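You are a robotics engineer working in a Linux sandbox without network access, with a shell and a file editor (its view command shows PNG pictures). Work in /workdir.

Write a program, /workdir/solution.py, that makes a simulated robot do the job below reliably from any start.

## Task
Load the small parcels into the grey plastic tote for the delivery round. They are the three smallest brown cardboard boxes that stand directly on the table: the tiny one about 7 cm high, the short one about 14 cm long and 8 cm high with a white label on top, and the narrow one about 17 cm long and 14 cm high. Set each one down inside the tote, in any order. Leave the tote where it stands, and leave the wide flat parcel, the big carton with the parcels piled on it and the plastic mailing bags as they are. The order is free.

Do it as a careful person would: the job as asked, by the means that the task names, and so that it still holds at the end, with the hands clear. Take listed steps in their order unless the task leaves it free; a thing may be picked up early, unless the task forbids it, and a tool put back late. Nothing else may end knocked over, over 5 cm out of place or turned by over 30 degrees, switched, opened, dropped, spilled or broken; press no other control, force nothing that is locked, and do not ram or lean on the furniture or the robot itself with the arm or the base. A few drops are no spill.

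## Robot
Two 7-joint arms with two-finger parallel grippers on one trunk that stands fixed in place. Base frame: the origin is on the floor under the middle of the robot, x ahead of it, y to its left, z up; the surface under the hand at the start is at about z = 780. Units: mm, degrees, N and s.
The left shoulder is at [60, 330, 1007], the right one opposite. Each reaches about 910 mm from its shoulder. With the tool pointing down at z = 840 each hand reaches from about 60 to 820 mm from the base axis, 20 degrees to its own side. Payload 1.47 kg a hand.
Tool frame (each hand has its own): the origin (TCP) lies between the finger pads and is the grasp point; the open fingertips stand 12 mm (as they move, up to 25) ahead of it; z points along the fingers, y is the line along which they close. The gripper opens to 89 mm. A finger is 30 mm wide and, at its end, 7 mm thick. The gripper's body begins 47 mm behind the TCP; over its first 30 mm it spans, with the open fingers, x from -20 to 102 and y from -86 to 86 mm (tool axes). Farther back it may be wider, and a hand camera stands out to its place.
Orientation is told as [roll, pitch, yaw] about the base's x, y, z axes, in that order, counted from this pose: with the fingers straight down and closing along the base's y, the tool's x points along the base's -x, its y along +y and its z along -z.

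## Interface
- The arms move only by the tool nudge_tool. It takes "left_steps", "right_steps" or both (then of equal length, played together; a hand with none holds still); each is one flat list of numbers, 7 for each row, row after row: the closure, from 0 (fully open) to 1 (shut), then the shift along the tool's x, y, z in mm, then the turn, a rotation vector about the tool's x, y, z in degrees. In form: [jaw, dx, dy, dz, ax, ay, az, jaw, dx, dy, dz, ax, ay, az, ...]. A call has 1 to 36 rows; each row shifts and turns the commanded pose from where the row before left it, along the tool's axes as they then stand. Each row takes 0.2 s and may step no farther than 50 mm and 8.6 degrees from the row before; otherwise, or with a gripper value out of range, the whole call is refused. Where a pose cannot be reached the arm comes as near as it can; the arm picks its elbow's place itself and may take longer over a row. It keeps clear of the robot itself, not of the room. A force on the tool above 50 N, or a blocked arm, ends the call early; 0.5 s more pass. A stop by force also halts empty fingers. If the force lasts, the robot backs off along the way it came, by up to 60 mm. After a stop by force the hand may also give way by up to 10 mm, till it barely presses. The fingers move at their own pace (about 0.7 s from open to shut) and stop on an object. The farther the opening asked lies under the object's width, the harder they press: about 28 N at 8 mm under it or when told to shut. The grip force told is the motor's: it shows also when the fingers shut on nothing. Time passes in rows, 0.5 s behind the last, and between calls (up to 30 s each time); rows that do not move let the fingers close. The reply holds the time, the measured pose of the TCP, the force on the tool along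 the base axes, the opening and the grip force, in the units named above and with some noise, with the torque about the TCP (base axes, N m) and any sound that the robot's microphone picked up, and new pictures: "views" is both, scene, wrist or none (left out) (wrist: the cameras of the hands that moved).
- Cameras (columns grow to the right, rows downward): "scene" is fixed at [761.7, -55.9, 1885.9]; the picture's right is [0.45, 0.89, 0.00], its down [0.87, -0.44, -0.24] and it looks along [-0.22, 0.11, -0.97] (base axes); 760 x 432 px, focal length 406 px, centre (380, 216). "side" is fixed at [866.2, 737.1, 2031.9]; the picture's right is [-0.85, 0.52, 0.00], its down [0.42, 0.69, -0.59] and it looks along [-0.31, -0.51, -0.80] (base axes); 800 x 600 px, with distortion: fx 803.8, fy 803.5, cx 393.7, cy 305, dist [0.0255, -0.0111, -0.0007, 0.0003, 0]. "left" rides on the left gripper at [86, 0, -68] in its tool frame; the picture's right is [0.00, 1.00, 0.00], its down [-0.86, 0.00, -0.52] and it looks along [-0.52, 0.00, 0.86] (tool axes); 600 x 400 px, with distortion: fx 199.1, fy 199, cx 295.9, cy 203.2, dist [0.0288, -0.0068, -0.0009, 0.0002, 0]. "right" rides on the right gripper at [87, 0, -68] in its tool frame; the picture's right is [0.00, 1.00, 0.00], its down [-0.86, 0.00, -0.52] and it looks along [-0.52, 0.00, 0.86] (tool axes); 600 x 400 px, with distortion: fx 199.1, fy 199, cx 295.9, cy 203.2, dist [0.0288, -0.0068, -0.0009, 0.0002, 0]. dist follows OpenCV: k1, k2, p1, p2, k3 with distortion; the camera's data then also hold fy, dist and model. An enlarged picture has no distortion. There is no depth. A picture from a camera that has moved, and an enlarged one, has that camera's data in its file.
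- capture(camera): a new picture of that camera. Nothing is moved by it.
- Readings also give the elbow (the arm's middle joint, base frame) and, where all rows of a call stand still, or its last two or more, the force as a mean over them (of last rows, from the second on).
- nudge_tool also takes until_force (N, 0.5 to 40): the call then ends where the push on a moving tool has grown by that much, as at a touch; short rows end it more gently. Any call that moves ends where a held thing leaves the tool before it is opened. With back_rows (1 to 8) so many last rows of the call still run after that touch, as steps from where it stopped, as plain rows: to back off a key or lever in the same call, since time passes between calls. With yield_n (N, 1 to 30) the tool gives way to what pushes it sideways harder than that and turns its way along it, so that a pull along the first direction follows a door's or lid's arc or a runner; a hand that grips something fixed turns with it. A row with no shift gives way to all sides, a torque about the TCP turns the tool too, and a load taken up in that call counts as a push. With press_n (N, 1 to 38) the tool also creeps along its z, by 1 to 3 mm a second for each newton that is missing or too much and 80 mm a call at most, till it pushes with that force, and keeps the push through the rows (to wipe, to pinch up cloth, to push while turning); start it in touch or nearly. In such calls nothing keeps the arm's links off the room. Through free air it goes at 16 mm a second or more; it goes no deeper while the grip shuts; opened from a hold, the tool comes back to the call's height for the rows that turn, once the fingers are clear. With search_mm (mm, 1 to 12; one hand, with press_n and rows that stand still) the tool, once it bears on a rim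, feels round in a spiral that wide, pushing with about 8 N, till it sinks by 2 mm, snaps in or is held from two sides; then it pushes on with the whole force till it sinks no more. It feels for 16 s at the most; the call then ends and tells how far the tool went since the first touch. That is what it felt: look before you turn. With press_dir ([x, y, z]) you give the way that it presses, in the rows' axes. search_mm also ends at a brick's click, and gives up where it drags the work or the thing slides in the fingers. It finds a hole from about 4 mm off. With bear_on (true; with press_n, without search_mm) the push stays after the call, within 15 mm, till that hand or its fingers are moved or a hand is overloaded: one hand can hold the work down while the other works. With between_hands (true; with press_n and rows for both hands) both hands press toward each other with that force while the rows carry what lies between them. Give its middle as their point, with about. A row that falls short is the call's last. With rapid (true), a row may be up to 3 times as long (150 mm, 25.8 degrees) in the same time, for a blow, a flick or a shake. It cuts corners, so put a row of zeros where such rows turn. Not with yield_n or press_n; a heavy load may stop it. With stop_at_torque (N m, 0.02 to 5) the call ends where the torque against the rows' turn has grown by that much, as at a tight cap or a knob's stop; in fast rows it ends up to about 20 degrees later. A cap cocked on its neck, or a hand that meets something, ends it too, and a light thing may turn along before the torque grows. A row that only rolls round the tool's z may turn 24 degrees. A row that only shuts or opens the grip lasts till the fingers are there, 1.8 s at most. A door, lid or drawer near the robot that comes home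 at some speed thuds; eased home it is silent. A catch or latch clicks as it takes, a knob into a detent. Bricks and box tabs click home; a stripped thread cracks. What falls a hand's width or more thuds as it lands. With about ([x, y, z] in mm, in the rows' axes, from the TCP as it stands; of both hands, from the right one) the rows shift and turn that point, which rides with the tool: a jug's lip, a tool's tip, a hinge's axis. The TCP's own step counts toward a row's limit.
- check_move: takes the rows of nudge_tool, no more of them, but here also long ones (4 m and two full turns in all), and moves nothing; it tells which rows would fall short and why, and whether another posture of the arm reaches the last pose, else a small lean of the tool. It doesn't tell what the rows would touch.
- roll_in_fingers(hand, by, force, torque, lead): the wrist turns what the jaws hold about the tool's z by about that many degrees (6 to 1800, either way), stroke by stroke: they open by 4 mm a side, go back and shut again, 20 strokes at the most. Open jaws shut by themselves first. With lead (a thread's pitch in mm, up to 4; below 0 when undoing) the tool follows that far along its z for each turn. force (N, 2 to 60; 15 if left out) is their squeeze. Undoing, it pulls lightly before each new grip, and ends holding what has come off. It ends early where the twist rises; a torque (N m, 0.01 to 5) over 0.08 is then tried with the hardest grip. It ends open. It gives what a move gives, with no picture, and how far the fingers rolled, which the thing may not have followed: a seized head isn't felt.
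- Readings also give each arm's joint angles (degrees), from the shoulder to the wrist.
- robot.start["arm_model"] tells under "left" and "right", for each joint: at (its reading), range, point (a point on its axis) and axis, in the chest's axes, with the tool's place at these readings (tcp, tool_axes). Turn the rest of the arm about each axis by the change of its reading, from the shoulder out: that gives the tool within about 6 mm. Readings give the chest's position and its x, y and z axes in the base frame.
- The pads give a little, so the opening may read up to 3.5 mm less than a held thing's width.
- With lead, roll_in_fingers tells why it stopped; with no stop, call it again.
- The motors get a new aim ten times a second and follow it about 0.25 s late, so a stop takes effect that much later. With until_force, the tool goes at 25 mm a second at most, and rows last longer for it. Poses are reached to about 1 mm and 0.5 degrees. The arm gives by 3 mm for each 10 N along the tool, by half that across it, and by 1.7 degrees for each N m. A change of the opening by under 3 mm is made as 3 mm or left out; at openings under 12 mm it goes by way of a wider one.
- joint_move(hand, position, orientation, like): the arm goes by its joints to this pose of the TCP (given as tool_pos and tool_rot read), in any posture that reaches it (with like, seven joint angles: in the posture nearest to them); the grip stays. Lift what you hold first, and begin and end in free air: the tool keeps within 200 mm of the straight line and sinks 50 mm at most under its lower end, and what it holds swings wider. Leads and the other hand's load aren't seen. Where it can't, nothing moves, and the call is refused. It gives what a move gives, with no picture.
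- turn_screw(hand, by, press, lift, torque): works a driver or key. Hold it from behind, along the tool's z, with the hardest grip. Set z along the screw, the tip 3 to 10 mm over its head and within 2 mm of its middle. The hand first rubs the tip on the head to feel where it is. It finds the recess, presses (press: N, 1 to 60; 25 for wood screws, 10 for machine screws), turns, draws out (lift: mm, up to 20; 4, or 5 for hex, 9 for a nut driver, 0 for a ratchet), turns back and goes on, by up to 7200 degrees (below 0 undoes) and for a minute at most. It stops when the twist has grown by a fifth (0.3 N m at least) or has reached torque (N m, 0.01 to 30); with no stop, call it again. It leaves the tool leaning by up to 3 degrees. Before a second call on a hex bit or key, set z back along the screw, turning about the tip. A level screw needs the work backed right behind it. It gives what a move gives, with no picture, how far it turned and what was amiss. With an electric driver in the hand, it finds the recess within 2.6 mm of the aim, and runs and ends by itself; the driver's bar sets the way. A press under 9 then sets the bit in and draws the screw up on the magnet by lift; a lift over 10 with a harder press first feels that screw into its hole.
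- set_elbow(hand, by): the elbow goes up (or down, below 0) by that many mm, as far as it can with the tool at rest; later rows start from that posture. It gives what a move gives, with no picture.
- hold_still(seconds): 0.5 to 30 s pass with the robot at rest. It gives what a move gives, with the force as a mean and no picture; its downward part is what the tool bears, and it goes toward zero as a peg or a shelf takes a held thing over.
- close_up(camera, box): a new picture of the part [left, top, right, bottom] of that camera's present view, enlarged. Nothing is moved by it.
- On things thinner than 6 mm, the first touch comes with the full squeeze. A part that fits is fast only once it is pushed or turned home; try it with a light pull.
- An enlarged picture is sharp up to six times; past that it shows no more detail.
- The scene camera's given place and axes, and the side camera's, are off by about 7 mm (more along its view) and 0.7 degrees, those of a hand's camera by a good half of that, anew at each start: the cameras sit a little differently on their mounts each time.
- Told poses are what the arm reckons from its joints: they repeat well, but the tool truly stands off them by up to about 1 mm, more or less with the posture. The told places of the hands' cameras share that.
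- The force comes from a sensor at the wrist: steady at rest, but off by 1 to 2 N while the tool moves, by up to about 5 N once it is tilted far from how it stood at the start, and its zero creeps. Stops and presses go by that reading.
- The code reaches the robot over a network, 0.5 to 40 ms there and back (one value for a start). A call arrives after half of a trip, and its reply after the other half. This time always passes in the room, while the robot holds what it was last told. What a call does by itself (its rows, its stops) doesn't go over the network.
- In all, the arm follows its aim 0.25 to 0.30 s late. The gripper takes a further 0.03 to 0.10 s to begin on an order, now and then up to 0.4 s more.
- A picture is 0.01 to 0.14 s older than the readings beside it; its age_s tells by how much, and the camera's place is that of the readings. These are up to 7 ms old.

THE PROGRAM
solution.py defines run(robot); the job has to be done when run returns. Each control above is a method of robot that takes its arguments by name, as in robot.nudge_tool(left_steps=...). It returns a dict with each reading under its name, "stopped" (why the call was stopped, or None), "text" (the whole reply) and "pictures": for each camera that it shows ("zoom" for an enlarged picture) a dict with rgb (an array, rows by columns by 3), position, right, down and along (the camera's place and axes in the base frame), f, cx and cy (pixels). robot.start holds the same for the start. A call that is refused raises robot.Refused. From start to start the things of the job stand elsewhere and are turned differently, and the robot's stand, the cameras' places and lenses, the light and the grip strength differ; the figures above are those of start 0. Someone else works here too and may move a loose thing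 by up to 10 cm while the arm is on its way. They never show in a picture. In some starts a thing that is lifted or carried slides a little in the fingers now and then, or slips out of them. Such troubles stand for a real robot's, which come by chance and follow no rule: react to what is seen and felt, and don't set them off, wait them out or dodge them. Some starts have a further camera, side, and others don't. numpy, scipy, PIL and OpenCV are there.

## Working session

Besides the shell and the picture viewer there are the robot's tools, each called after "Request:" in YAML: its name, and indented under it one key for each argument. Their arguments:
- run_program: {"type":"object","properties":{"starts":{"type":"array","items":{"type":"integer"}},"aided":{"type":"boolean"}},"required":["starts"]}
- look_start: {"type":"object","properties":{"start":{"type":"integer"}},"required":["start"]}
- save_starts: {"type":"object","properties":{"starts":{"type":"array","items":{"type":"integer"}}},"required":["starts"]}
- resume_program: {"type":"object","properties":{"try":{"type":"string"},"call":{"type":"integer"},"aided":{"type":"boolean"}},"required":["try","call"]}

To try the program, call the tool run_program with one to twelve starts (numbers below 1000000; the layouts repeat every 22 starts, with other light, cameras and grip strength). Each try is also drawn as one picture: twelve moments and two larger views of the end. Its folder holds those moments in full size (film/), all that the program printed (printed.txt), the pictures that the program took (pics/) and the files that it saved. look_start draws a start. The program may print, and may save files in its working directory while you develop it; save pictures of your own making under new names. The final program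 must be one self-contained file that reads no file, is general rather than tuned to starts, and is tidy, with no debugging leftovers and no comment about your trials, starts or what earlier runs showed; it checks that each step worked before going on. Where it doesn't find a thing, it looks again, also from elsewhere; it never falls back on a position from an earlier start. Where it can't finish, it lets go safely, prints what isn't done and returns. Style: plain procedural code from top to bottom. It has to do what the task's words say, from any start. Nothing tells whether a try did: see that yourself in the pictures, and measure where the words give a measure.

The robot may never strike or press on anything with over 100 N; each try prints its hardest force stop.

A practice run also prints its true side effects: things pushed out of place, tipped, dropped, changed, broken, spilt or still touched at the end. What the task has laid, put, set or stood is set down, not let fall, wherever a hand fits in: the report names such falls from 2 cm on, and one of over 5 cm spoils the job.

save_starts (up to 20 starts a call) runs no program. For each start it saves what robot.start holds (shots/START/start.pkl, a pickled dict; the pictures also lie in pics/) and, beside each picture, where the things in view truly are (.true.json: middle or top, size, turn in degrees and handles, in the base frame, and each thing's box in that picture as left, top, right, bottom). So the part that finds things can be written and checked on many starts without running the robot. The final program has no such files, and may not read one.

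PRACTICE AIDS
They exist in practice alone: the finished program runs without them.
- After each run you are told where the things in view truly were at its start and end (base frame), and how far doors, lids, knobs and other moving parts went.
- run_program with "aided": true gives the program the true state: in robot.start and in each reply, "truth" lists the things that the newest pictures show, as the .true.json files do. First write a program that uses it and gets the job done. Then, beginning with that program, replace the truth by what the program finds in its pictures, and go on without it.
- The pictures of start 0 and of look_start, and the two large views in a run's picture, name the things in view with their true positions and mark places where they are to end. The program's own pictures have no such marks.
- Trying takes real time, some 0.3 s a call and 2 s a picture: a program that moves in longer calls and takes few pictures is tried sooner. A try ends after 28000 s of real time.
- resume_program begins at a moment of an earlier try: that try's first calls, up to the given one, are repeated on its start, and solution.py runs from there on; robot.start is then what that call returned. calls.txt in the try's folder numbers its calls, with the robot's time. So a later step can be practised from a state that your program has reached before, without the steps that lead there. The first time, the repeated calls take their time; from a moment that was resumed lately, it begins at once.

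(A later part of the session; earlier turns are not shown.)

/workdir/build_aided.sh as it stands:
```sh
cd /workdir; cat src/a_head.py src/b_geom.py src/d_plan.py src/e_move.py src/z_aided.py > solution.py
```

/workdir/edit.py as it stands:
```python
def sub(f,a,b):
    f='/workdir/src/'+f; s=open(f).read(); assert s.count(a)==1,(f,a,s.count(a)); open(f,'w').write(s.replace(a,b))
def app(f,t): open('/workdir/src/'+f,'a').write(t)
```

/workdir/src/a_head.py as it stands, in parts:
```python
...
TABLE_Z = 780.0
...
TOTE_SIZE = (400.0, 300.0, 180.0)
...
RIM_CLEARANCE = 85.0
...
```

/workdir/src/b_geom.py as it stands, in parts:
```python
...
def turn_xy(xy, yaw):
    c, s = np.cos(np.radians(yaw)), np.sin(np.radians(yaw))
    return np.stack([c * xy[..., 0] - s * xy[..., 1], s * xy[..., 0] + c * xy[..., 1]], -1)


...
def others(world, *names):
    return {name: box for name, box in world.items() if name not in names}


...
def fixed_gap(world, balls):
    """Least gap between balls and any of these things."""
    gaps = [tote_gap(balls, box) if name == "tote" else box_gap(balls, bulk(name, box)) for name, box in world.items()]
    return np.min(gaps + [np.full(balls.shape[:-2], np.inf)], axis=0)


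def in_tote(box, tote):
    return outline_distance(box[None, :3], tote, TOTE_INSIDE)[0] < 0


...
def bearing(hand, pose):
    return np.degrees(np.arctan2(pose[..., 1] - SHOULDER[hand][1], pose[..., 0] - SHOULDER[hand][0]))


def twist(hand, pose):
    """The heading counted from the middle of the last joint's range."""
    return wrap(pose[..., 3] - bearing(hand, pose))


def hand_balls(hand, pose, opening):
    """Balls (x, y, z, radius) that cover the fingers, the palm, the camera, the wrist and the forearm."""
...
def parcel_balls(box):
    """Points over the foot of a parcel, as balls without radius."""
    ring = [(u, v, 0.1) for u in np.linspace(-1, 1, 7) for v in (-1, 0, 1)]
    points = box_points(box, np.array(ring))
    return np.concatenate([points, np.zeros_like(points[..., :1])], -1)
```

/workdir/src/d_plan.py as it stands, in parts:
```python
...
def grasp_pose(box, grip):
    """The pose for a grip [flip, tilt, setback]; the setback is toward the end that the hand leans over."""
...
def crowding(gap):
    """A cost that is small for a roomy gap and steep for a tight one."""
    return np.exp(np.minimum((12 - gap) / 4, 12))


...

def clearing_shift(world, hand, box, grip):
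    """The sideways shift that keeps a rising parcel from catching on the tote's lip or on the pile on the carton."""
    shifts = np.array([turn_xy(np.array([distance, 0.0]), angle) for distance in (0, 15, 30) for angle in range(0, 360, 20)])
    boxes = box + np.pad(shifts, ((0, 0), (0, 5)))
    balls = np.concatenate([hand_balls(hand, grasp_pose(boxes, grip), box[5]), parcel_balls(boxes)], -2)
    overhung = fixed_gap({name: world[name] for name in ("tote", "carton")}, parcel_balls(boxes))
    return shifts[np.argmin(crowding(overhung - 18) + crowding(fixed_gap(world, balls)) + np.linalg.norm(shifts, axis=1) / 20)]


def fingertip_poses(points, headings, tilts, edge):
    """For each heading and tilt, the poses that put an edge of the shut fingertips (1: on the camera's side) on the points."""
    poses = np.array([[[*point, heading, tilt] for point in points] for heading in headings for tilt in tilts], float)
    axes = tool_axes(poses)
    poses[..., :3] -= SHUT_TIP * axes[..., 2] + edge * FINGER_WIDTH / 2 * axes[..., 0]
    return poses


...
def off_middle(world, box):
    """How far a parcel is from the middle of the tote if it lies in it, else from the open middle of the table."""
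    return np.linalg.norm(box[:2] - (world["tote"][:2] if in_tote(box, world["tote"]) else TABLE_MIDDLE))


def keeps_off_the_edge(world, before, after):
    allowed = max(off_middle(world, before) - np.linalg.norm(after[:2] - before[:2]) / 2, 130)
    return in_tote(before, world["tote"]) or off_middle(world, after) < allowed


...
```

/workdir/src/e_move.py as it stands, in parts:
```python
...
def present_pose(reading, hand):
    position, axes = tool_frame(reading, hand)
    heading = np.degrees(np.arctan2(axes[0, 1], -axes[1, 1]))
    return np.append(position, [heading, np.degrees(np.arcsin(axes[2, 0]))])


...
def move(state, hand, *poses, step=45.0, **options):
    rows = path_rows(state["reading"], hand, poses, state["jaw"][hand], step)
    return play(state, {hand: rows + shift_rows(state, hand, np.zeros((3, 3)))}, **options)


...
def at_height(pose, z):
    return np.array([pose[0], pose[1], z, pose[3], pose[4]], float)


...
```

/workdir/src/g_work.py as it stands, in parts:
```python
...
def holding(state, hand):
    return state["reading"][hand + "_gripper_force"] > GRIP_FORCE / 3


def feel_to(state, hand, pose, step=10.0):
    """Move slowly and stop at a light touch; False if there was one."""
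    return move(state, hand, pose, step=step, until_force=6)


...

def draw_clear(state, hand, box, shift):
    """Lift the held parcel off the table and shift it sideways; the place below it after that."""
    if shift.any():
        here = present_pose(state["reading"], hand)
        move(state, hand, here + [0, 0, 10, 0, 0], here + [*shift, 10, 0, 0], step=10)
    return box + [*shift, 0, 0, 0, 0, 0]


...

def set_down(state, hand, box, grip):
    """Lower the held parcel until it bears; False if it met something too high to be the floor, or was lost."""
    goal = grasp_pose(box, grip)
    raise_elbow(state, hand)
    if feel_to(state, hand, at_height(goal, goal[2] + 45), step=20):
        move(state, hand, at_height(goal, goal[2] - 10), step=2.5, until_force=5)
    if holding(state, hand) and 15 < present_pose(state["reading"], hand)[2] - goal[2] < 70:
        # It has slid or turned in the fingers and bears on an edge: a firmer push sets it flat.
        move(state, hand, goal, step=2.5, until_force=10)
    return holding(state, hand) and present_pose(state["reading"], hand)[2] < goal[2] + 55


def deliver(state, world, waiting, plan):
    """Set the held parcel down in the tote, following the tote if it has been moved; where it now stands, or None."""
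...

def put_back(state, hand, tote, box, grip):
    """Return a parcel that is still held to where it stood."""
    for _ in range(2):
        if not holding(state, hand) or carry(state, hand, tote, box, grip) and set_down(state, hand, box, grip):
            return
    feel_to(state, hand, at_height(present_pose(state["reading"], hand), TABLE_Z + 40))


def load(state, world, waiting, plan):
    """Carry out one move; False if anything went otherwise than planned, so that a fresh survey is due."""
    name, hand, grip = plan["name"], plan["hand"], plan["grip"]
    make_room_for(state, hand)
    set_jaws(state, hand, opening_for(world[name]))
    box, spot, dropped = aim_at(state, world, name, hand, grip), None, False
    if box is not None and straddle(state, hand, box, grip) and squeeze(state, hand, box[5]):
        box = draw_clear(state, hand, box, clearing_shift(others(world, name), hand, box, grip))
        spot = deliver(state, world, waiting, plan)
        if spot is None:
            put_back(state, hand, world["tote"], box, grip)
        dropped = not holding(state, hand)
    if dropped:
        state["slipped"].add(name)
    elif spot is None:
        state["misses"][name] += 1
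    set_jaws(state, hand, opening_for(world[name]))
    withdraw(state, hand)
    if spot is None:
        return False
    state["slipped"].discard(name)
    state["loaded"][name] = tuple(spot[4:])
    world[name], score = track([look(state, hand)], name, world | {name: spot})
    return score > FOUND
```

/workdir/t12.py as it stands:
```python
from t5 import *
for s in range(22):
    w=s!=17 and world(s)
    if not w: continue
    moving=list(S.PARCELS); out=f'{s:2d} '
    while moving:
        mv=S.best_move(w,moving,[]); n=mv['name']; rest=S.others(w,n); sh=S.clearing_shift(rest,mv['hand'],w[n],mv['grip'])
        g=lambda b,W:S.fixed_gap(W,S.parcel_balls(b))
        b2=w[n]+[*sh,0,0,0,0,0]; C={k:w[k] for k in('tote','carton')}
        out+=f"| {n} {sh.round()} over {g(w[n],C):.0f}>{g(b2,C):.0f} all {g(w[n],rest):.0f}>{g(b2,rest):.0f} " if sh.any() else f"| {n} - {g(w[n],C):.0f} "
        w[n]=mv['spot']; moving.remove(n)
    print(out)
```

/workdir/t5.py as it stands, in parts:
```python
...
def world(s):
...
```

View /workdir/v.png

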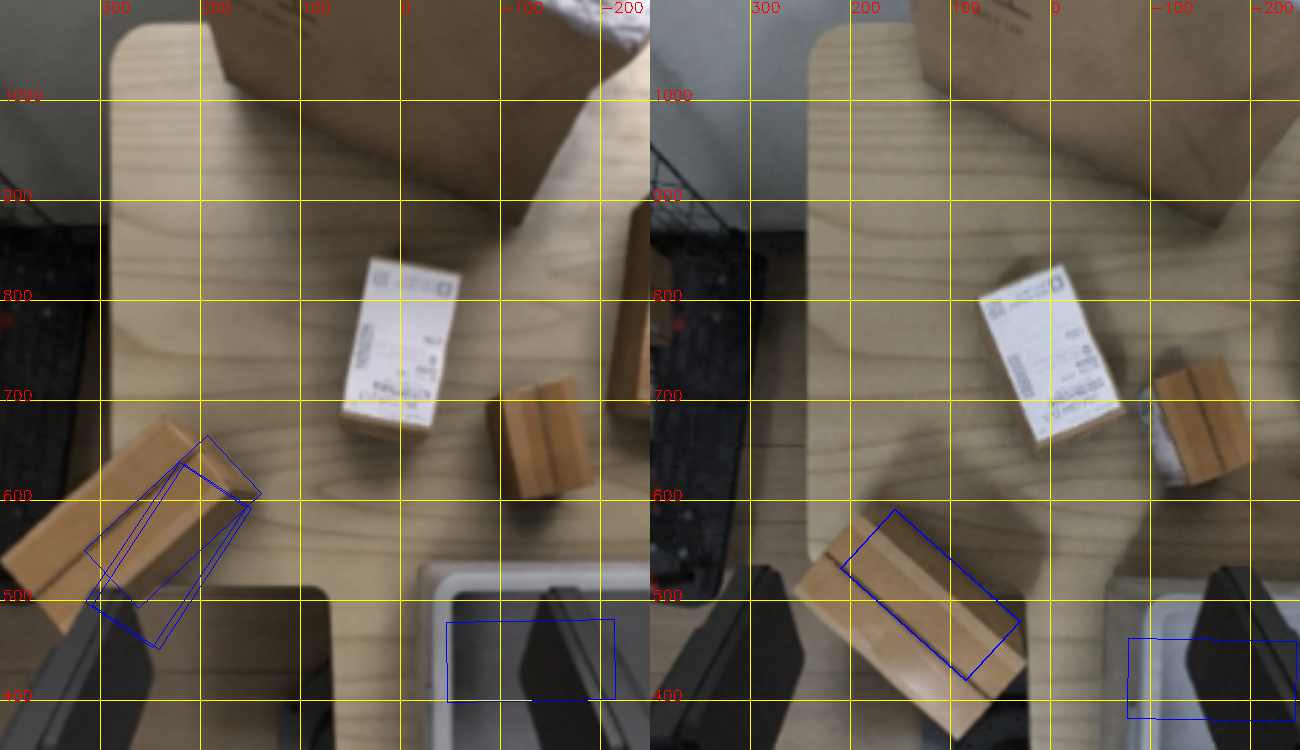

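```bash
cd /workdir && python - <<'E'
from edit import *
s=open('src/g_work.py').read()
a=s.index('def draw_clear'); b=s.index('def set_down(')
s=s[:a]+'''def carrying_height(box, grip):
    return grasp_pose(box, grip)[2] + TOTE_SIZE[2] + RIM_CLEARANCE


def lift(state, hand, box, grip, shift=(0.0, 0.0)):
    """Raise the held parcel well clear of the rim, shifting it sideways as it starts to rise; False if that failed."""
    clear = present_pose(state["reading"], hand) + [*shift, np.hypot(*shift) / 2, 0, 0]
    return move(state, hand, clear, at_height(clear, carrying_height(box, grip)), step=30) and holding(state, hand)


def carry(state, hand, tote, box, grip):
    """Bring the lifted parcel over this place; False if that failed."""
    goal, here = at_height(grasp_pose(box, grip), carrying_height(box, grip)), present_pose(state["reading"], hand)
    way = [goal]
    if in_tote(here, tote) != in_tote(goal, tote):
        # Cross the rim on the side where there is table below, half turned.
        outside = goal if in_tote(here, tote) else here
        gate = (here + goal) / 2
        gate[:2] = tote[0] + 200, np.clip(outside[1], tote[1] - 170, tote[1] + 170)
        gate[3] = bearing(hand, gate) + (twist(hand, here) + twist(hand, goal)) / 2
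        way.insert(0, gate)
    return move(state, hand, *way, step=35) and holding(state, hand)


'''+s[b:]
open('src/g_work.py','w').write(s)
sub('g_work.py','''        box = draw_clear(state, hand, box, clearing_shift(others(world, name), hand, box, grip))
        spot = deliver(state, world, waiting, plan)
        if spot is None:
            put_back(state, hand, world["tote"], box, grip)
''','''        shift = clearing_shift(others(world, name), hand, box, grip)
        if lift(state, hand, box, grip, shift):
            spot = deliver(state, world, waiting, plan)
        if spot is None and holding(state, hand):
            put_back(state, hand, world["tote"], box + np.pad(shift, (0, 5)), grip)
''')
sub('g_work.py','''    for _ in range(2):
        if not holding(state, hand) or carry(state, hand, tote, box, grip) and set_down(state, hand, box, grip):
            return
    feel_to(state, hand, at_height(present_pose(state["reading"], hand), TABLE_Z + 40))
''','''    for _ in range(2):
        done = lift(state, hand, box, grip) and carry(state, hand, tote, box, grip) and set_down(state, hand, box, grip)
        if done or not holding(state, hand):
            return
    lower_until_it_bears(state, hand)
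''')
sub('g_work.py','''def put_back(''','''def lower_until_it_bears(state, hand):
    feel_to(state, hand, at_height(present_pose(state["reading"], hand), TABLE_Z + 40))


def put_back(''')
sub('h_job.py','''        feel_to(state, hand, at_height(present_pose(state["reading"], hand), TABLE_Z + 40))
''','''        lower_until_it_bears(state, hand)
''')
s=open('src/d_plan.py').read()
a=s.index('def clearing_shift'); b=s.index('def fingertip_poses(')
s=s[:a]+s[b:]
open('src/d_plan.py','w').write(s)
sub('d_plan.py','''def keeps_off_the_edge(''','''def clearing_shift(world, hand, box, grip):
    """The sideways shift that brings a rising parcel in from the table's edge and keeps it from catching on the
    tote's lip or on the pile on the carton."""
    distances = np.array([0, 15, 30, 50, 75, 100])
    shifts = turn_xy(np.outer(distances, [1.0, 0.0]), np.arange(0, 360, 20)[:, None])
    boxes = box + np.pad(shifts, ((0, 0), (0, 0), (0, 5)))
    balls = np.concatenate([hand_balls(hand, grasp_pose(boxes, grip), box[5]), parcel_balls(boxes)], -2)
    costs = np.cumsum(crowding(fixed_gap(world, balls) + 6), axis=1) + distances / 20
    costs += crowding(fixed_gap({name: world[name] for name in ("tote", "carton")}, parcel_balls(boxes)) - 18)
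    costs += [[max(off_middle(world, moved) - 130, 0) / 10 for moved in row] for row in boxes]
    return shifts[np.unravel_index(costs.argmin(), costs.shape)]


def keeps_off_the_edge(''')
E
sed -i 's/out+=f"| {n} {sh.round()} over/out+=f"| {n} {w[n][:2].round()}{sh.round()} over/' t12.py; python t12.py
```

```text
 0 | tiny [ 822. -148.][-47.  17.] over 14>64 all 14>10 | short [658. -91.][15.  0.] over 28>43 all 28>43 | narrow [683. 187.][ 13. -74.] over 198>134 all 198>134 
 2 | tiny [ 822. -198.][-50.  87.] over 14>93 all 14>93 | short [467. -72.][94. 34.] over 60>93 all 60>83 | narrow [614. 140.][  9. -49.] over 284>235 all 284>235 
 3 | tiny [822. -98.][-28.  10.] over 14>44 all 14>44 | short [647. -25.][15.  0.] over 16>31 all 16>31 | narrow [584. 130.][ 38. -32.] over 71>39 all 71>39 
 4 | short - 75 | tiny [ 776. -130.][-14.   5.] over 37>48 all 23>26 | narrow [527. 175.][ 77. -64.] over 77>36 all 77>36 
 5 | short [655. -49.][15.  0.] over 23>38 all 23>38 | tiny [822. -98.][-28.  10.] over 14>44 all 14>44 | narrow [598. 156.][ 38. -65.] over 71>42 all 71>42 
 6 | short [ 753. -143.][ 3. 15.] over 75>74 all 33>35 | tiny [ 620. -178.][38. 32.] over 18>57 all 18>57 | narrow [600. 107.][ 23. -19.] over 77>63 all 77>63 
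 7 | tiny [ 822. -148.][-38.  32.] over 14>62 all 14>29 | short - 100 | narrow [513.  79.][ 70. -26.] over 44>62 all 44>62 
 8 | short - 56 | tiny [ 620. -234.][17. 98.] over 43>57 all 32>57 | narrow - 65 
 9 | short - 45 | tiny [ 822. -148.][-38.  32.] over 14>62 all 14>62 | narrow [564. 125.][ 57. -48.] over 83>62 all 83>62 
10 | tiny [ 711. -181.][-5. 30.] over 98>102 all 13>37 | narrow [660. 137.][  8. -13.] over 180>174 all 23>12 | short - 104 
11 | tiny - 75 | short - 121 | narrow [504. 121.][ 94. -34.] over 72>52 all 72>52 
12 | tiny [ 815. -231.][-77.  64.] over 54>70 all 34>36 | short - 91 | narrow - 108 
13 | short - 40 | tiny [ 822. -148.][-38.  32.] over 14>62 all 14>62 | narrow [818. 212.][-50. -87.] over 123>128 all 123>128 
14 | tiny [ 822. -198.][-15.   0.] over 14>29 all 14>24 | short - 110 | narrow - 161 
15 | tiny - 61 | short - 69 | narrow [598. 190.][ 50. -87.] over 191>105 all 191>105 
16 | short [ 673. -222.][13. 74.] over 86>96 all 33>29 | tiny [ 822. -198.][-77.  64.] over 14>109 all 14>88 | narrow - 94 
18 | short - 49 | tiny [ 712. -229.][-13.  74.] over 48>77 all 22>77 | narrow - 76 
19 | tiny [ 822. -198.][-25.  43.] over 14>53 all 14>16 | short - 141 | narrow [508. 121.][ 77. -64.] over 66>108 all 66>108 
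20 | short - 42 | tiny [822. -98.][-28.  10.] over 14>44 all 14>44 | narrow [655. 176.][ 13. -74.] over 153>116 all 153>116 
21 | tiny - 82 | short - 50 | narrow [501. 114.][ 77. -64.] over 123>82 all 123>82 
```

```bash
cd /workdir && ls -la . src bak && cat build.sh ev.sh
```

```text
.:
total 1676
drwxr-xr-x   9 agent agent   4096 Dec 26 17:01 .
drwxr-xr-x  22 root  root    4096 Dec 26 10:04 ..
drwxr-xr-x   5 agent agent   4096 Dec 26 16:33 bak
-rwxr-xr-x   1 agent agent    172 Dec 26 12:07 build.sh
-rw-r--r--   1 agent agent    102 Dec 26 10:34 build_aided.sh
-rw-r--r--   1 agent agent   2165 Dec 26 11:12 c1.py
-rw-r--r--   1 agent agent  43686 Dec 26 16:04 c10.pkl
-rw-r--r--   1 agent agent   1590 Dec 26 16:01 c10.py
-rw-r--r--   1 agent agent   1493 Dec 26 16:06 c11.py
-rw-r--r--   1 agent agent   1124 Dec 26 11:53 c12.py
-rw-r--r--   1 agent agent   1284 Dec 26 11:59 c13.py
-rw-r--r--   1 agent agent   1481 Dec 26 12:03 c14.py
-rw-r--r--   1 agent agent   1084 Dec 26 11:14 c2.py
-rw-r--r--   1 agent agent    693 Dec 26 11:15 c3.py
-rw-r--r--   1 agent agent    720 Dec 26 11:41 c4.py
-rw-r--r--   1 agent agent    654 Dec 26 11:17 c5.py
-rw-r--r--   1 agent agent    946 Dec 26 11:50 c6.py
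-rw-r--r--   1 agent agent   1597 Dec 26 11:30 c7.py
-rw-r--r--   1 agent agent   1150 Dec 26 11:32 c8.py
-rw-r--r--   1 agent agent   1760 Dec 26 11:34 c9.py
-rw-r--r--   1 agent agent    183 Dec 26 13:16 edit.py
-rwxr-xr-x   1 agent agent   1076 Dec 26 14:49 ev.sh
-rwxr-xr-x   1 agent agent    188 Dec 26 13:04 exp.sh
-rw-r--r--   1 agent agent   5772 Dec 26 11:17 kit.py
-rw-r--r--   1 agent agent    232 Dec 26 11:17 mk.py
-rw-r--r--   1 agent agent    412 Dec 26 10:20 mont.py
drwxr-xr-x   2 agent agent   4096 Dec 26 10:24 my
drwxr-xr-x   2 agent agent   4096 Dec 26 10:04 pics
-rw-r--r--   1 agent agent    840 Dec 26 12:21 q1.py
-rw-r--r--   1 agent agent    850 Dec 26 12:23 q2.py
-rw-r--r--   1 agent agent    281 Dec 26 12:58 q3.py
-rw-r--r--   1 agent agent   1142 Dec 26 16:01 rp.py
drwxr-xr-x 112 agent agent   4096 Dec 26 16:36 runs
drwxr-xr-x  40 agent agent   4096 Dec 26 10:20 shots
-rw-r--r--   1 agent agent  58403 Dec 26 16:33 solution.py
drwxr-xr-x   2 agent agent   4096 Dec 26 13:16 src
drwxr-xr-x   3 agent agent   4096 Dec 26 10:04 start0
-rw-r--r--   1 agent agent    648 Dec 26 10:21 summ.py
-rw-r--r--   1 agent agent   1119 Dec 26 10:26 t1.py
-rw-r--r--   1 agent agent   1325 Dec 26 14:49 t10.py
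-rw-r--r--   1 agent agent    819 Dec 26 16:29 t11.py
-rw-r--r--   1 agent agent    625 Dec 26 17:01 t12.py
-rw-r--r--   1 agent agent   1017 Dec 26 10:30 t2.py
-rw-r--r--   1 agent agent    679 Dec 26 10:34 t3.py
-rw-r--r--   1 agent agent    771 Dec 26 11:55 t4.py
-rw-r--r--   1 agent agent   1083 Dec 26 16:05 t5.py
-rw-r--r--   1 agent agent    648 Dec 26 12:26 t6.py
-rw-r--r--   1 agent agent    630 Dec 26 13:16 t7.py
-rw-r--r--   1 agent agent   1410 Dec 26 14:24 t8.py
-rw-r--r--   1 agent agent    627 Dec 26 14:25 t9.py
-rw-r--r--   1 agent agent    708 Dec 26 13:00 top.py
-rw-r--r--   1 agent agent 420062 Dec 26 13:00 tops.png
-rw-r--r--   1 agent agent 956121 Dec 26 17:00 v.png
-rw-r--r--   1 agent agent   1904 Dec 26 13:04 x1.py
-rw-r--r--   1 agent agent    205 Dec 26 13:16 x2.py
-rw-r--r--   1 agent agent   1059 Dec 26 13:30 x3.py
-rw-r--r--   1 agent agent   1638 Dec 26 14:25 x4.py
-rw-r--r--   1 agent agent    578 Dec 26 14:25 x5.py

bak:
total 20
drwxr-xr-x 5 agent agent 4096 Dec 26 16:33 .
drwxr-xr-x 9 agent agent 4096 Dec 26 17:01 ..
drwxr-xr-x 2 agent agent 4096 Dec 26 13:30 src_1345
drwxr-xr-x 2 agent agent 4096 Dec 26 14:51 src_1515
drwxr-xr-x 2 agent agent 4096 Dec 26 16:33 src_1650

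src:
total 96
drwxr-xr-x 2 agent agent  4096 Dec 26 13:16 .
drwxr-xr-x 9 agent agent  4096 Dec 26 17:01 ..
-rw-r--r-- 1 agent agent  1466 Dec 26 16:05 a_head.py
-rw-r--r-- 1 agent agent  6051 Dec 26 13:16 b_geom.py
-rw-r--r-- 1 agent agent  6786 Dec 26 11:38 c1_see.py
-rw-r--r-- 1 agent agent  8576 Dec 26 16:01 c2_find.py
-rw-r--r-- 1 agent agent 10645 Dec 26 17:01 d_plan.py
-rw-r--r-- 1 agent agent  5046 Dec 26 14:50 e_move.py
-rw-r--r-- 1 agent agent  5259 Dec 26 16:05 f_look.py
-rw-r--r-- 1 agent agent  7253 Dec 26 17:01 g_work.py
-rw-r--r-- 1 agent agent  4951 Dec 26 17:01 h_job.py
-rw-r--r-- 1 agent agent  2704 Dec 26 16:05 y_dev.py
-rw-r--r-- 1 agent agent  6069 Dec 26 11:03 z_aided.py
# usage: build.sh [dev]
cd /workdir; cat src/[a-h]*_*.py > solution.py; [ "$1" = dev ] && cat src/y_dev.py >> solution.py; python -c "import solution" && wc -l solution.py
#!/bin/bash
# usage: ev.sh runprefix : short event list per start
for d in $(ls -d /workdir/runs/$1_start* | sort -V); do echo -n "== ${d##*/}"; awk '
/^BEST_MOVE/{printf "\n  %s %s t%s s%s c%s/%s",$2,$3,$5,$6,$(NF-2),$(NF-1)}
/^  #.*pose=/{last=$0}
/left the tool/{match($0,/pose=[^]]*/); printf " SLIP@%s", substr($0,RSTART+6,RLENGTH-6)}
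/passed its limit/{printf " FORCE"} /blocked/{printf " BLOCKED"} /TEXT/&&!/TEXT ..hardest/{printf " %s",$0}
/^SQUEEZE/{match(last,/w=[0-9.]* g=[0-9.]*/); printf " %s %s", substr(last,RSTART,RLENGTH), $2=="True"?"":"NOGRIP"}
/^STRADDLE False/{printf " NOSTRADDLE"} /^AIM_AT None/{printf " NOAIM"} /^TOTE_HAS_MOVED True/{printf " TOTEMOVED"}
/until_force.: 6.*force on the tool ch/{printf " touch"}
/^SET_DOWN False/{printf " NOSETDOWN"} /^LOAD/{printf " %s",$2}
/^(DRAG|FREE|INJECT)/{printf "\n  %s",$0} /^STAND_UP/{printf "\n  STAND_UP"}
/^SEARCH/{if($(NF-1)>0.45&&$(NF-1)<0.58&&$3!="1v"&&$3!="2v") printf " (%s %s)",$2,$(NF-1)}
/^SURVEY/{n=gsub(/narrow|short|tiny/,"&"); printf "\n  survey %d",n}' $d/trace.txt | tr -s ' '; echo; done
```

```bash
cd /workdir && cat src/a_head*.py src/b_geom*.py src/d_plan*.py
```

```text
import collections
import contextlib
import itertools

import cv2
import numpy as np
from scipy.spatial.transform import Rotation

TABLE_Z = 780.0
TOTE_FLOOR = 4.0
TOTE_SIZE = (400.0, 300.0, 180.0)
TOTE_INSIDE = (365.0, 265.0)
TOTE_RIM = 12.5
PARCELS = {"tiny": (100.0, 68.0, 66.0), "short": (142.0, 83.0, 85.0), "narrow": (168.0, 80.0, 139.0)}
LABEL_SIZE = (130.0, 75.0)
FLAT_SIZE = (206.0, 146.0, 62.0)
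CARTON_SIZE = (329.0, 240.0, 233.0)
PILE_HEIGHT = 500.0
TABLE_AREA = ((200.0, 1150.0), (-650.0, 450.0))
TABLE_MIDDLE = (690.0, -20.0)

EDGE_CONTRAST = 0.03
OVERLAP = 6.0
FOUND, FAINT = 0.5, 0.4

FULL_OPENING = 88.7
SHUT_TIP, FINGER_WIDTH = 25.0, 30.0
SHOULDER = {"left": np.array([60.0, 330.0, 1007.0]), "right": np.array([60.0, -330.0, 1007.0])}
WRIST_BACK, WRIST_OFFSET, WRIST_REACH = 247.0, 76.0, 638.0
TRAVEL_Z = 1120.0
TURN_RADIUS = 600.0
PARK = {"left": (330.0, 500.0, 1200.0, 30.0, 0.0), "right": (330.0, -600.0, 1200.0, -45.0, 0.0)}
PARK_JOINTS = {"left": [-10, -26, -15, 101, -7, 104, 6], "right": [5, -18, -38, 91, -11, 103, 11]}
LOOKOUTS = {"left": [(560, 170, 1200, -25, 35), (470, 60, 1200, -55, 25)],
            "right": [(560, 60, 1200, 0, 35), (600, -320, 1200, 15, 40), (420, -250, 1200, 0, 25)]}
FURTHER_LOOKOUTS = [(300, -330, 1170, 30, 25), (560, -450, 1170, -20, 30), (640, -150, 1150, 0, 20), (450, -60, 1150, 60, 25)]

GRIP_DEPTH = 31.0
GRIP_FORCE = 9.0
PRESS_FORCE = 12.0
RIM_CLEARANCE = 85.0
TIGHT, TOO_TIGHT = 20.0, 300.0
ROUNDS = 40


# ---------------------------------------------------------------- geometry
# A box is [x, y, bottom z, yaw, length, width, height]; its length lies along the yaw.
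# A pose is [x, y, z, heading, tilt]: the heading is where the hand's camera side faces, and the
# tilt swings the fingertips toward that heading about the line along which the jaws close.

def wrap(angle, period=360.0):
    return (angle + period / 2) % period - period / 2


def turn_xy(xy, yaw):
    c, s = np.cos(np.radians(yaw)), np.sin(np.radians(yaw))
    return np.stack([c * xy[..., 0] - s * xy[..., 1], s * xy[..., 0] + c * xy[..., 1]], -1)


def box_points(box, unit):
    """Base-frame points from coordinates that run -1..1 along and across the box and 0..1 up it."""
    box = np.asarray(box, float)[..., None, :]
    xy = box[..., :2] + turn_xy(unit[:, :2] * box[..., 4:6] / 2, box[..., 3])
    return np.concatenate([xy, box[..., 2:3] + unit[:, 2:] * box[..., 6:]], -1)


def outline_distance(points, box, size):
    """Signed horizontal distance from points to a rectangle of this size set at the box."""
    d = np.abs(turn_xy(points[..., :2] - box[..., None, :2], -box[..., None, 3])) - np.asarray(size) / 2
    return np.linalg.norm(np.maximum(d, 0), axis=-1) + np.minimum(d.max(-1), 0)


def column_gap(balls, sideways, top):
    """Least gap between balls (x, y, z, radius) and an upright solid with a level top."""
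    up = balls[..., 2] - top
    gap = np.hypot(np.maximum(sideways, 0), np.maximum(up, 0)) + np.minimum(np.maximum(sideways, up), 0)
    return (gap - balls[..., 3]).min(-1)


def box_gap(balls, box):
    sideways = outline_distance(balls, box, box[..., None, 4:6])
    return column_gap(balls, sideways, box[..., None, 2] + box[..., None, 6])


def tote_gap(balls, tote):
    sideways = np.maximum(outline_distance(balls, tote, tote[4:6]), -outline_distance(balls, tote, TOTE_INSIDE))
    return column_gap(balls, sideways, tote[2] + tote[6])


def others(world, *names):
    return {name: box for name, box in world.items() if name not in names}


def bulk(name, box):
    """The room that a thing takes up: the carton counts with its bulging sides and its pile."""
    return np.array([*box[:4], *(box[4:6] + 4), PILE_HEIGHT]) if name == "carton" else box


def fixed_gap(world, balls):
    """Least gap between balls and any of these things."""
    gaps = [tote_gap(balls, box) if name == "tote" else box_gap(balls, bulk(name, box)) for name, box in world.items()]
    return np.min(gaps + [np.full(balls.shape[:-2], np.inf)], axis=0)


def in_tote(box, tote):
    return outline_distance(box[None, :3], tote, TOTE_INSIDE)[0] < 0


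def is_loaded(world, name):
    return name in world and in_tote(world[name], world["tote"])


def aligned(box, like):
    """The box with its yaw told the same way round as another's."""
    period = 90 if box[4] - box[5] < 5 else 180
    return np.array([*box[:3], like[3] + wrap(box[3] - like[3], period), *box[4:]])


def displacement(box, before):
    """How far the corner that has moved most has moved."""
    corners = np.array(list(itertools.product((-1, 1), (-1, 1), (0,))))
    return np.linalg.norm(box_points(aligned(box, before), corners) - box_points(before, corners), axis=1).max()


def around(box, radius):
    return [(middle - radius, middle + radius) for middle in box[:2]]


def tool_axes(pose):
    """Rotation matrices whose columns are the tool's x, y and z."""
    h, t = np.radians(pose[..., 3]), np.radians(pose[..., 4])
    x = np.stack([np.cos(h) * np.cos(t), np.sin(h) * np.cos(t), np.sin(t)], -1)
    z = np.stack([np.cos(h) * np.sin(t), np.sin(h) * np.sin(t), -np.cos(t)], -1)
    return np.stack([x, np.cross(z, x), z], -1)


def wrist_place(hand, position, axis):
    """Where the wrist joint lies for a tool along this axis, with its offset turned to the shoulder."""
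    back = position - WRIST_BACK * axis
    inward = SHOULDER[hand] - back
    inward -= axis * np.sum(inward * axis, -1, keepdims=True)
    return back + WRIST_OFFSET * inward / np.linalg.norm(inward, axis=-1, keepdims=True)


def stretch(hand, position, axis):
    """How far the wrist would lie beyond comfortable reach (below 0: within it)."""
    return np.linalg.norm(wrist_place(hand, position, axis) - SHOULDER[hand], axis=-1) - WRIST_REACH


def bearing(hand, pose):
    return np.degrees(np.arctan2(pose[..., 1] - SHOULDER[hand][1], pose[..., 0] - SHOULDER[hand][0]))


def twist(hand, pose):
    """The heading counted from the middle of the last joint's range."""
    return wrap(pose[..., 3] - bearing(hand, pose))


def hand_balls(hand, pose, opening):
    """Balls (x, y, z, radius) that cover the fingers, the palm, the camera, the wrist and the forearm."""
    finger = [(x, y, z, r) for x in (-11, 11) for y, z, r in ((4, 12, 4), (7, -2, 7), (7, -18, 7), (11, -34, 10))]
    finger += [(0, 21, -52, 13), (0, 30, -70, 13), (0, 15, -86, 11)]
    balls = [(x, side * (opening / 2 + y), z, r) for x, y, z, r in finger for side in (-1, 1)]
    balls += [(x, y, z, 17) for x in (-17, 17) for y in (-39, 0, 39) for z in (-66, -95, -125)]
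    balls += [(-42, -10, -102, 18), (-42, 10, -102, 18), (86, 0, -68, 19), (66, 0, -92, 9), (48, 0, -112, 9)]
    balls += [(0, 0, z, 50) for z in (-165, -200, -240)]
    balls = np.array(balls, float)
    axes = tool_axes(pose)
    centres = pose[..., None, :3] + balls[:, :3] @ np.swapaxes(axes, -1, -2)
    wrist = wrist_place(hand, pose[..., :3], axes[..., 2])[..., None, :]
    forearm = wrist + np.array([[0.0], [0.12], [0.25]]) * (SHOULDER[hand] + [0, 0, 200] - wrist)
    centres = np.concatenate([centres, forearm], -2)
    radii = np.broadcast_to(np.append(balls[:, 3], [50] * 3), centres.shape[:-1])
    return np.concatenate([centres, radii[..., None]], -1)


def parcel_balls(box):
    """Points over the foot of a parcel, as balls without radius."""
    ring = [(u, v, 0.1) for u in np.linspace(-1, 1, 7) for v in (-1, 0, 1)]
    points = box_points(box, np.array(ring))
    return np.concatenate([points, np.zeros_like(points[..., :1])], -1)


# ---------------------------------------------------------------- planning

def opening_for(box):
    return min(FULL_OPENING, box[5] + 11)


def grasp_pose(box, grip):
    """The pose for a grip [flip, tilt, setback]; the setback is toward the end that the hand leans over."""
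    flip, tilt, setback = grip
    heading = box[..., 3] + flip
    xy = box[..., :2] + turn_xy(np.array([-setback, 0.0]), heading)
    z = box[..., 2] + box[..., 6] - (GRIP_DEPTH - 0.35 * tilt)
    return np.concatenate([xy, np.stack([z, heading, np.full_like(z, tilt)], -1)], -1)


def crowding(gap):
    """A cost that is small for a roomy gap and steep for a tight one."""
    return np.exp(np.minimum((12 - gap) / 4, 12))


def reach_cost(hand, pose, rise):
    """Cost of a pose that must be held from this far above all the way down."""
    axis = tool_axes(pose)[..., 2]
    over = np.maximum(stretch(hand, pose[..., :3], axis), stretch(hand, pose[..., :3] + [0, 0, rise], axis))
    return crowding(12 - 2 * over) * np.where(over > 8, 1e3, 0.3) + crowding(162 - np.abs(twist(hand, pose)))


def grips_for(world, name, moving):
    """The cheapest grip for each hand and each way round, as (cost, hand, grip)."""
    box = world[name]
    grips = []
    for hand, flip in itertools.product(SHOULDER, (0, 180)):
        choices = [(flip, tilt, share * box[4]) for tilt in range(0, 45, 5) for share in np.linspace(-0.27, 0.27, 7)]
        poses = np.array([grasp_pose(box, grip) for grip in choices])
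        balls = hand_balls(hand, poses, opening_for(box))
        cost = crowding(fixed_gap(others(world, *moving), balls)) + reach_cost(hand, poses, 65)
        cost += [tilt / 15 + (setback / 18) ** 2 for _, tilt, setback in choices]
        crowded = cost + sum(crowding(box_gap(balls, world[other])) for other in moving if other != name)
        grips += [(cost[i], hand, choices[i]) for i in {int(np.argmin(cost)), int(np.argmin(crowded))}]
    least = min(cost for cost, _, _ in grips)
    return [grip for grip in grips if grip[0] < 2 * least + 10]


def moves_for(world, name, moving, grips, snags):
    """Candidate ways of putting one parcel into the tote, with the cost of each on its own."""
    box, tote = world[name], world["tote"]
    cells = np.array(list(itertools.product(range(-132, 133, 12), range(-84, 85, 12), (0, 90, 180, 270))), float)
    spots = np.tile(box, (len(cells), 1))
    spots[:, :2] = tote[:2] + turn_xy(cells[:, :2], tote[3])
    spots[:, 2] = TABLE_Z + TOTE_FLOOR
    spots[:, 3] = tote[3] + cells[:, 2]
    spots = spots[tote_gap(parcel_balls(spots), tote) > 6]
    moves = []
    for pick_cost, hand, grip in grips:
        poses = grasp_pose(spots, grip)
        balls = np.concatenate([hand_balls(hand, poses, opening_for(box)), parcel_balls(spots)], -2)
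        costs = pick_cost + crowding(fixed_gap(others(world, *moving), balls)) + reach_cost(hand, poses, 150)
        pick = grasp_pose(box, grip)
        costs += ((twist(hand, poses) - twist(hand, pick)) / 170) ** 2
        costs += sum(15.0 * (np.linalg.norm(spots[:, :2] - snag[:2], axis=1) < 50) for snag in snags)
        pick_balls = hand_balls(hand, pick, opening_for(box))
        blocked = {other: crowding(box_gap(pick_balls, world[other])) for other in moving if other != name}
        moves += [{"name": name, "hand": hand, "grip": grip, "spot": spot, "balls": b, "cost": c, "blocked": blocked}
                  for spot, b, c in zip(spots, balls, costs)]
    least = min(move["cost"] for move in moves)
    return [move for move in moves if move["cost"] < 2 * least + 20]


def best_move(world, moving, snags, first=None, grips=None):
    """The first move of the roomiest way to load all of these parcels, shunning the spots where one got snagged."""
    moves = {name: moves_for(world, name, moving, grips if name == first else grips_for(world, name, moving), snags)
             for name in moving}
    spots = {name: np.array([m["spot"] for m in moves[name]]) for name in moving}
    balls = {name: np.array([m["balls"] for m in moves[name]], np.float32) for name in moving}
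    random = np.random.default_rng(0)
    best = (np.inf, None)
    for order in itertools.permutations(moving):
        if first not in (None, order[0]):
            continue
        own = [np.array([m["cost"] + sum(m["blocked"][later] for later in order[k + 1:]) for m in moves[name]])
               for k, name in enumerate(order)]

        def total(chosen):
            cost = sum(own[k][chosen[k]] for k in range(len(order)))
            for i, k in itertools.combinations(range(len(order)), 2):
                cost = cost + crowding(box_gap(balls[order[k]][chosen[k]], spots[order[i]][chosen[i]]))
            return cost

        drawn = np.array([random.integers(len(costs), size=3000) for costs in own])
        for chosen in drawn.T[np.argsort(total(drawn))[:3]].tolist():
            for k in list(range(len(order))) * 2:
                chosen[k] = int(np.argmin(total(chosen[:k] + [np.arange(len(own[k]))] + chosen[k + 1:])))
            best = min(best, (float(total(chosen)), moves[order[0]][chosen[0]]), key=lambda pair: pair[0])
    return best[1]


def fingertip_poses(points, headings, tilts, edge):
    """For each heading and tilt, the poses that put an edge of the shut fingertips (1: on the camera's side) on the points."""
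    poses = np.array([[[*point, heading, tilt] for point in points] for heading in headings for tilt in tilts], float)
    axes = tool_axes(poses)
    poses[..., :3] -= SHUT_TIP * axes[..., 2] + edge * FINGER_WIDTH / 2 * axes[..., 0]
    return poses


def roomiest(world, hand, paths):
    """The cheapest of these paths for a shut hand, as (cost, path)."""
    costs = (crowding(fixed_gap(world, hand_balls(hand, paths, 0))) + reach_cost(hand, paths, 65)).max(1)
    costs += np.abs(paths[:, 0, 4]) / 30
    return costs.min(), paths[costs.argmin()]


def off_middle(world, box):
    """How far a parcel is from the middle of the tote if it lies in it, else from the open middle of the table."""
    return np.linalg.norm(box[:2] - (world["tote"][:2] if in_tote(box, world["tote"]) else TABLE_MIDDLE))


def clearing_shift(world, hand, box, grip):
    """The sideways shift that brings a rising parcel in from the table's edge and keeps it from catching on the
    tote's lip or on the pile on the carton."""
    distances = np.array([0, 15, 30, 50, 75, 100])
    shifts = turn_xy(np.outer(distances, [1.0, 0.0]), np.arange(0, 360, 20)[:, None])
    boxes = box + np.pad(shifts, ((0, 0), (0, 0), (0, 5)))
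    balls = np.concatenate([hand_balls(hand, grasp_pose(boxes, grip), box[5]), parcel_balls(boxes)], -2)
    costs = np.cumsum(crowding(fixed_gap(world, balls) + 6), axis=1) + distances / 20
    costs += crowding(fixed_gap({name: world[name] for name in ("tote", "carton")}, parcel_balls(boxes)) - 18)
    costs += [[max(off_middle(world, moved) - 130, 0) / 10 for moved in row] for row in boxes]
    return shifts[np.unravel_index(costs.argmin(), costs.shape)]


def keeps_off_the_edge(world, before, after):
    allowed = max(off_middle(world, before) - np.linalg.norm(after[:2] - before[:2]) / 2, 130)
    return in_tote(before, world["tote"]) or off_middle(world, after) < allowed


def best_roll(world, name):
    """The roomiest way to stand a lying parcel up between two fingertips, as (cost, each hand's path)."""
    box, rest = world[name], others(world, name)
    best = (np.inf, None)
    for quarter in range(4):
        yaw, (length, width) = box[3] + 90 * quarter, np.roll(box[4:6], quarter)
        along, across = turn_xy(np.eye(2), yaw)
        standing = np.array([*(box[:2] + along * (length + box[6]) / 2), box[2], yaw + 90, width, box[6], length])
        if abs(across[1]) < 0.4 or not keeps_off_the_edge(world, box, standing):
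            continue
        arc = turn_xy(np.array([25 - length, box[6] / 2]), -np.linspace(0, 90, 16))
        arc = np.column_stack([box[:2] + along * (length / 2 + arc[:, :1]), box[2] + arc[:, 1]])
        cost, paths = crowding(fixed_gap(rest, parcel_balls(standing))), {}
        for hand, side in (("left", np.sign(across[1])), ("right", -np.sign(across[1]))):
            points = arc + np.append(side * across * (width / 2 + 12), 0)
            headings = yaw - 90 * side + np.array([0, -25, 25, -50, 50])
            hand_cost, paths[hand] = roomiest(rest, hand, fingertip_poses(points, headings, (15, 25, 35, 45), 1))
            cost += hand_cost
        best = min(best, (cost, paths), key=lambda way: way[0])
    return best


def is_too_wide(box):
    return box[5] > FULL_OPENING


def grip_cost(world, name):
    """How hard it is to grip a parcel where it is, among all that stands round it."""
    return np.inf if is_too_wide(world[name]) else min(cost for cost, _, _ in grips_for(world, name, [name]))


def grip_costs(world, names):
    """How hard each of these parcels is to grip once the easier ones among them are out of its way."""
    costs = {}
    for _ in names:
        rest = others(world, *[name for name in costs if costs[name] < TOO_TIGHT])
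        cost, name = min((grip_cost(rest, name), name) for name in names if name not in costs)
        costs[name] = cost
    return costs


def best_drag(world, name):
    """The roomiest way to slide a parcel by its top to where it is easier to take, as (cost, hand, path)."""
    box, rest = world[name], others(world, name)
    best = (np.inf, None, None)
    for angle, distance in itertools.product(np.arange(0, 360, 22.5), (35, 65, 100, 140, 180)):
        way = turn_xy(np.array([1.0, 0.0]), box[3] + angle)
        boxes = box + np.outer(np.linspace(0, distance, 5), [*way, 0, 0, 0, 0, 0])
        gaps = fixed_gap(rest, parcel_balls(boxes))
        if gaps.min() < min(gaps[0] - 2, 6) or not keeps_off_the_edge(world, box, boxes[-1]):
            continue
        # A tall parcel is pressed behind its middle, or it would topple.
        half = 1 / np.abs(turn_xy(way, -box[3]) / box[4:6] * 2).max()
        points = boxes[:, :3] + [*(-way * np.clip(box[6] / 2 - half, 0, half - 12)), box[6]]
        paths = np.concatenate([fingertip_poses(points, range(0, 360, 30), tilts, edge)
                                for tilts, edge in (([0], 0), ([15, 30], -1), ([-15, -30], 1))])
        moved = world | {name: boxes[-1]}
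        after = best_roll(moved, name)[0] if is_too_wide(box) else grip_cost(moved, name)
        after = min(after, TOO_TIGHT / 2) + off_middle(world, boxes[-1]) / 30
        for hand in SHOULDER:
            cost, path = roomiest(rest, hand, paths)
            best = min(best, (cost + after, hand, path), key=lambda drag: drag[0])
    return best
```

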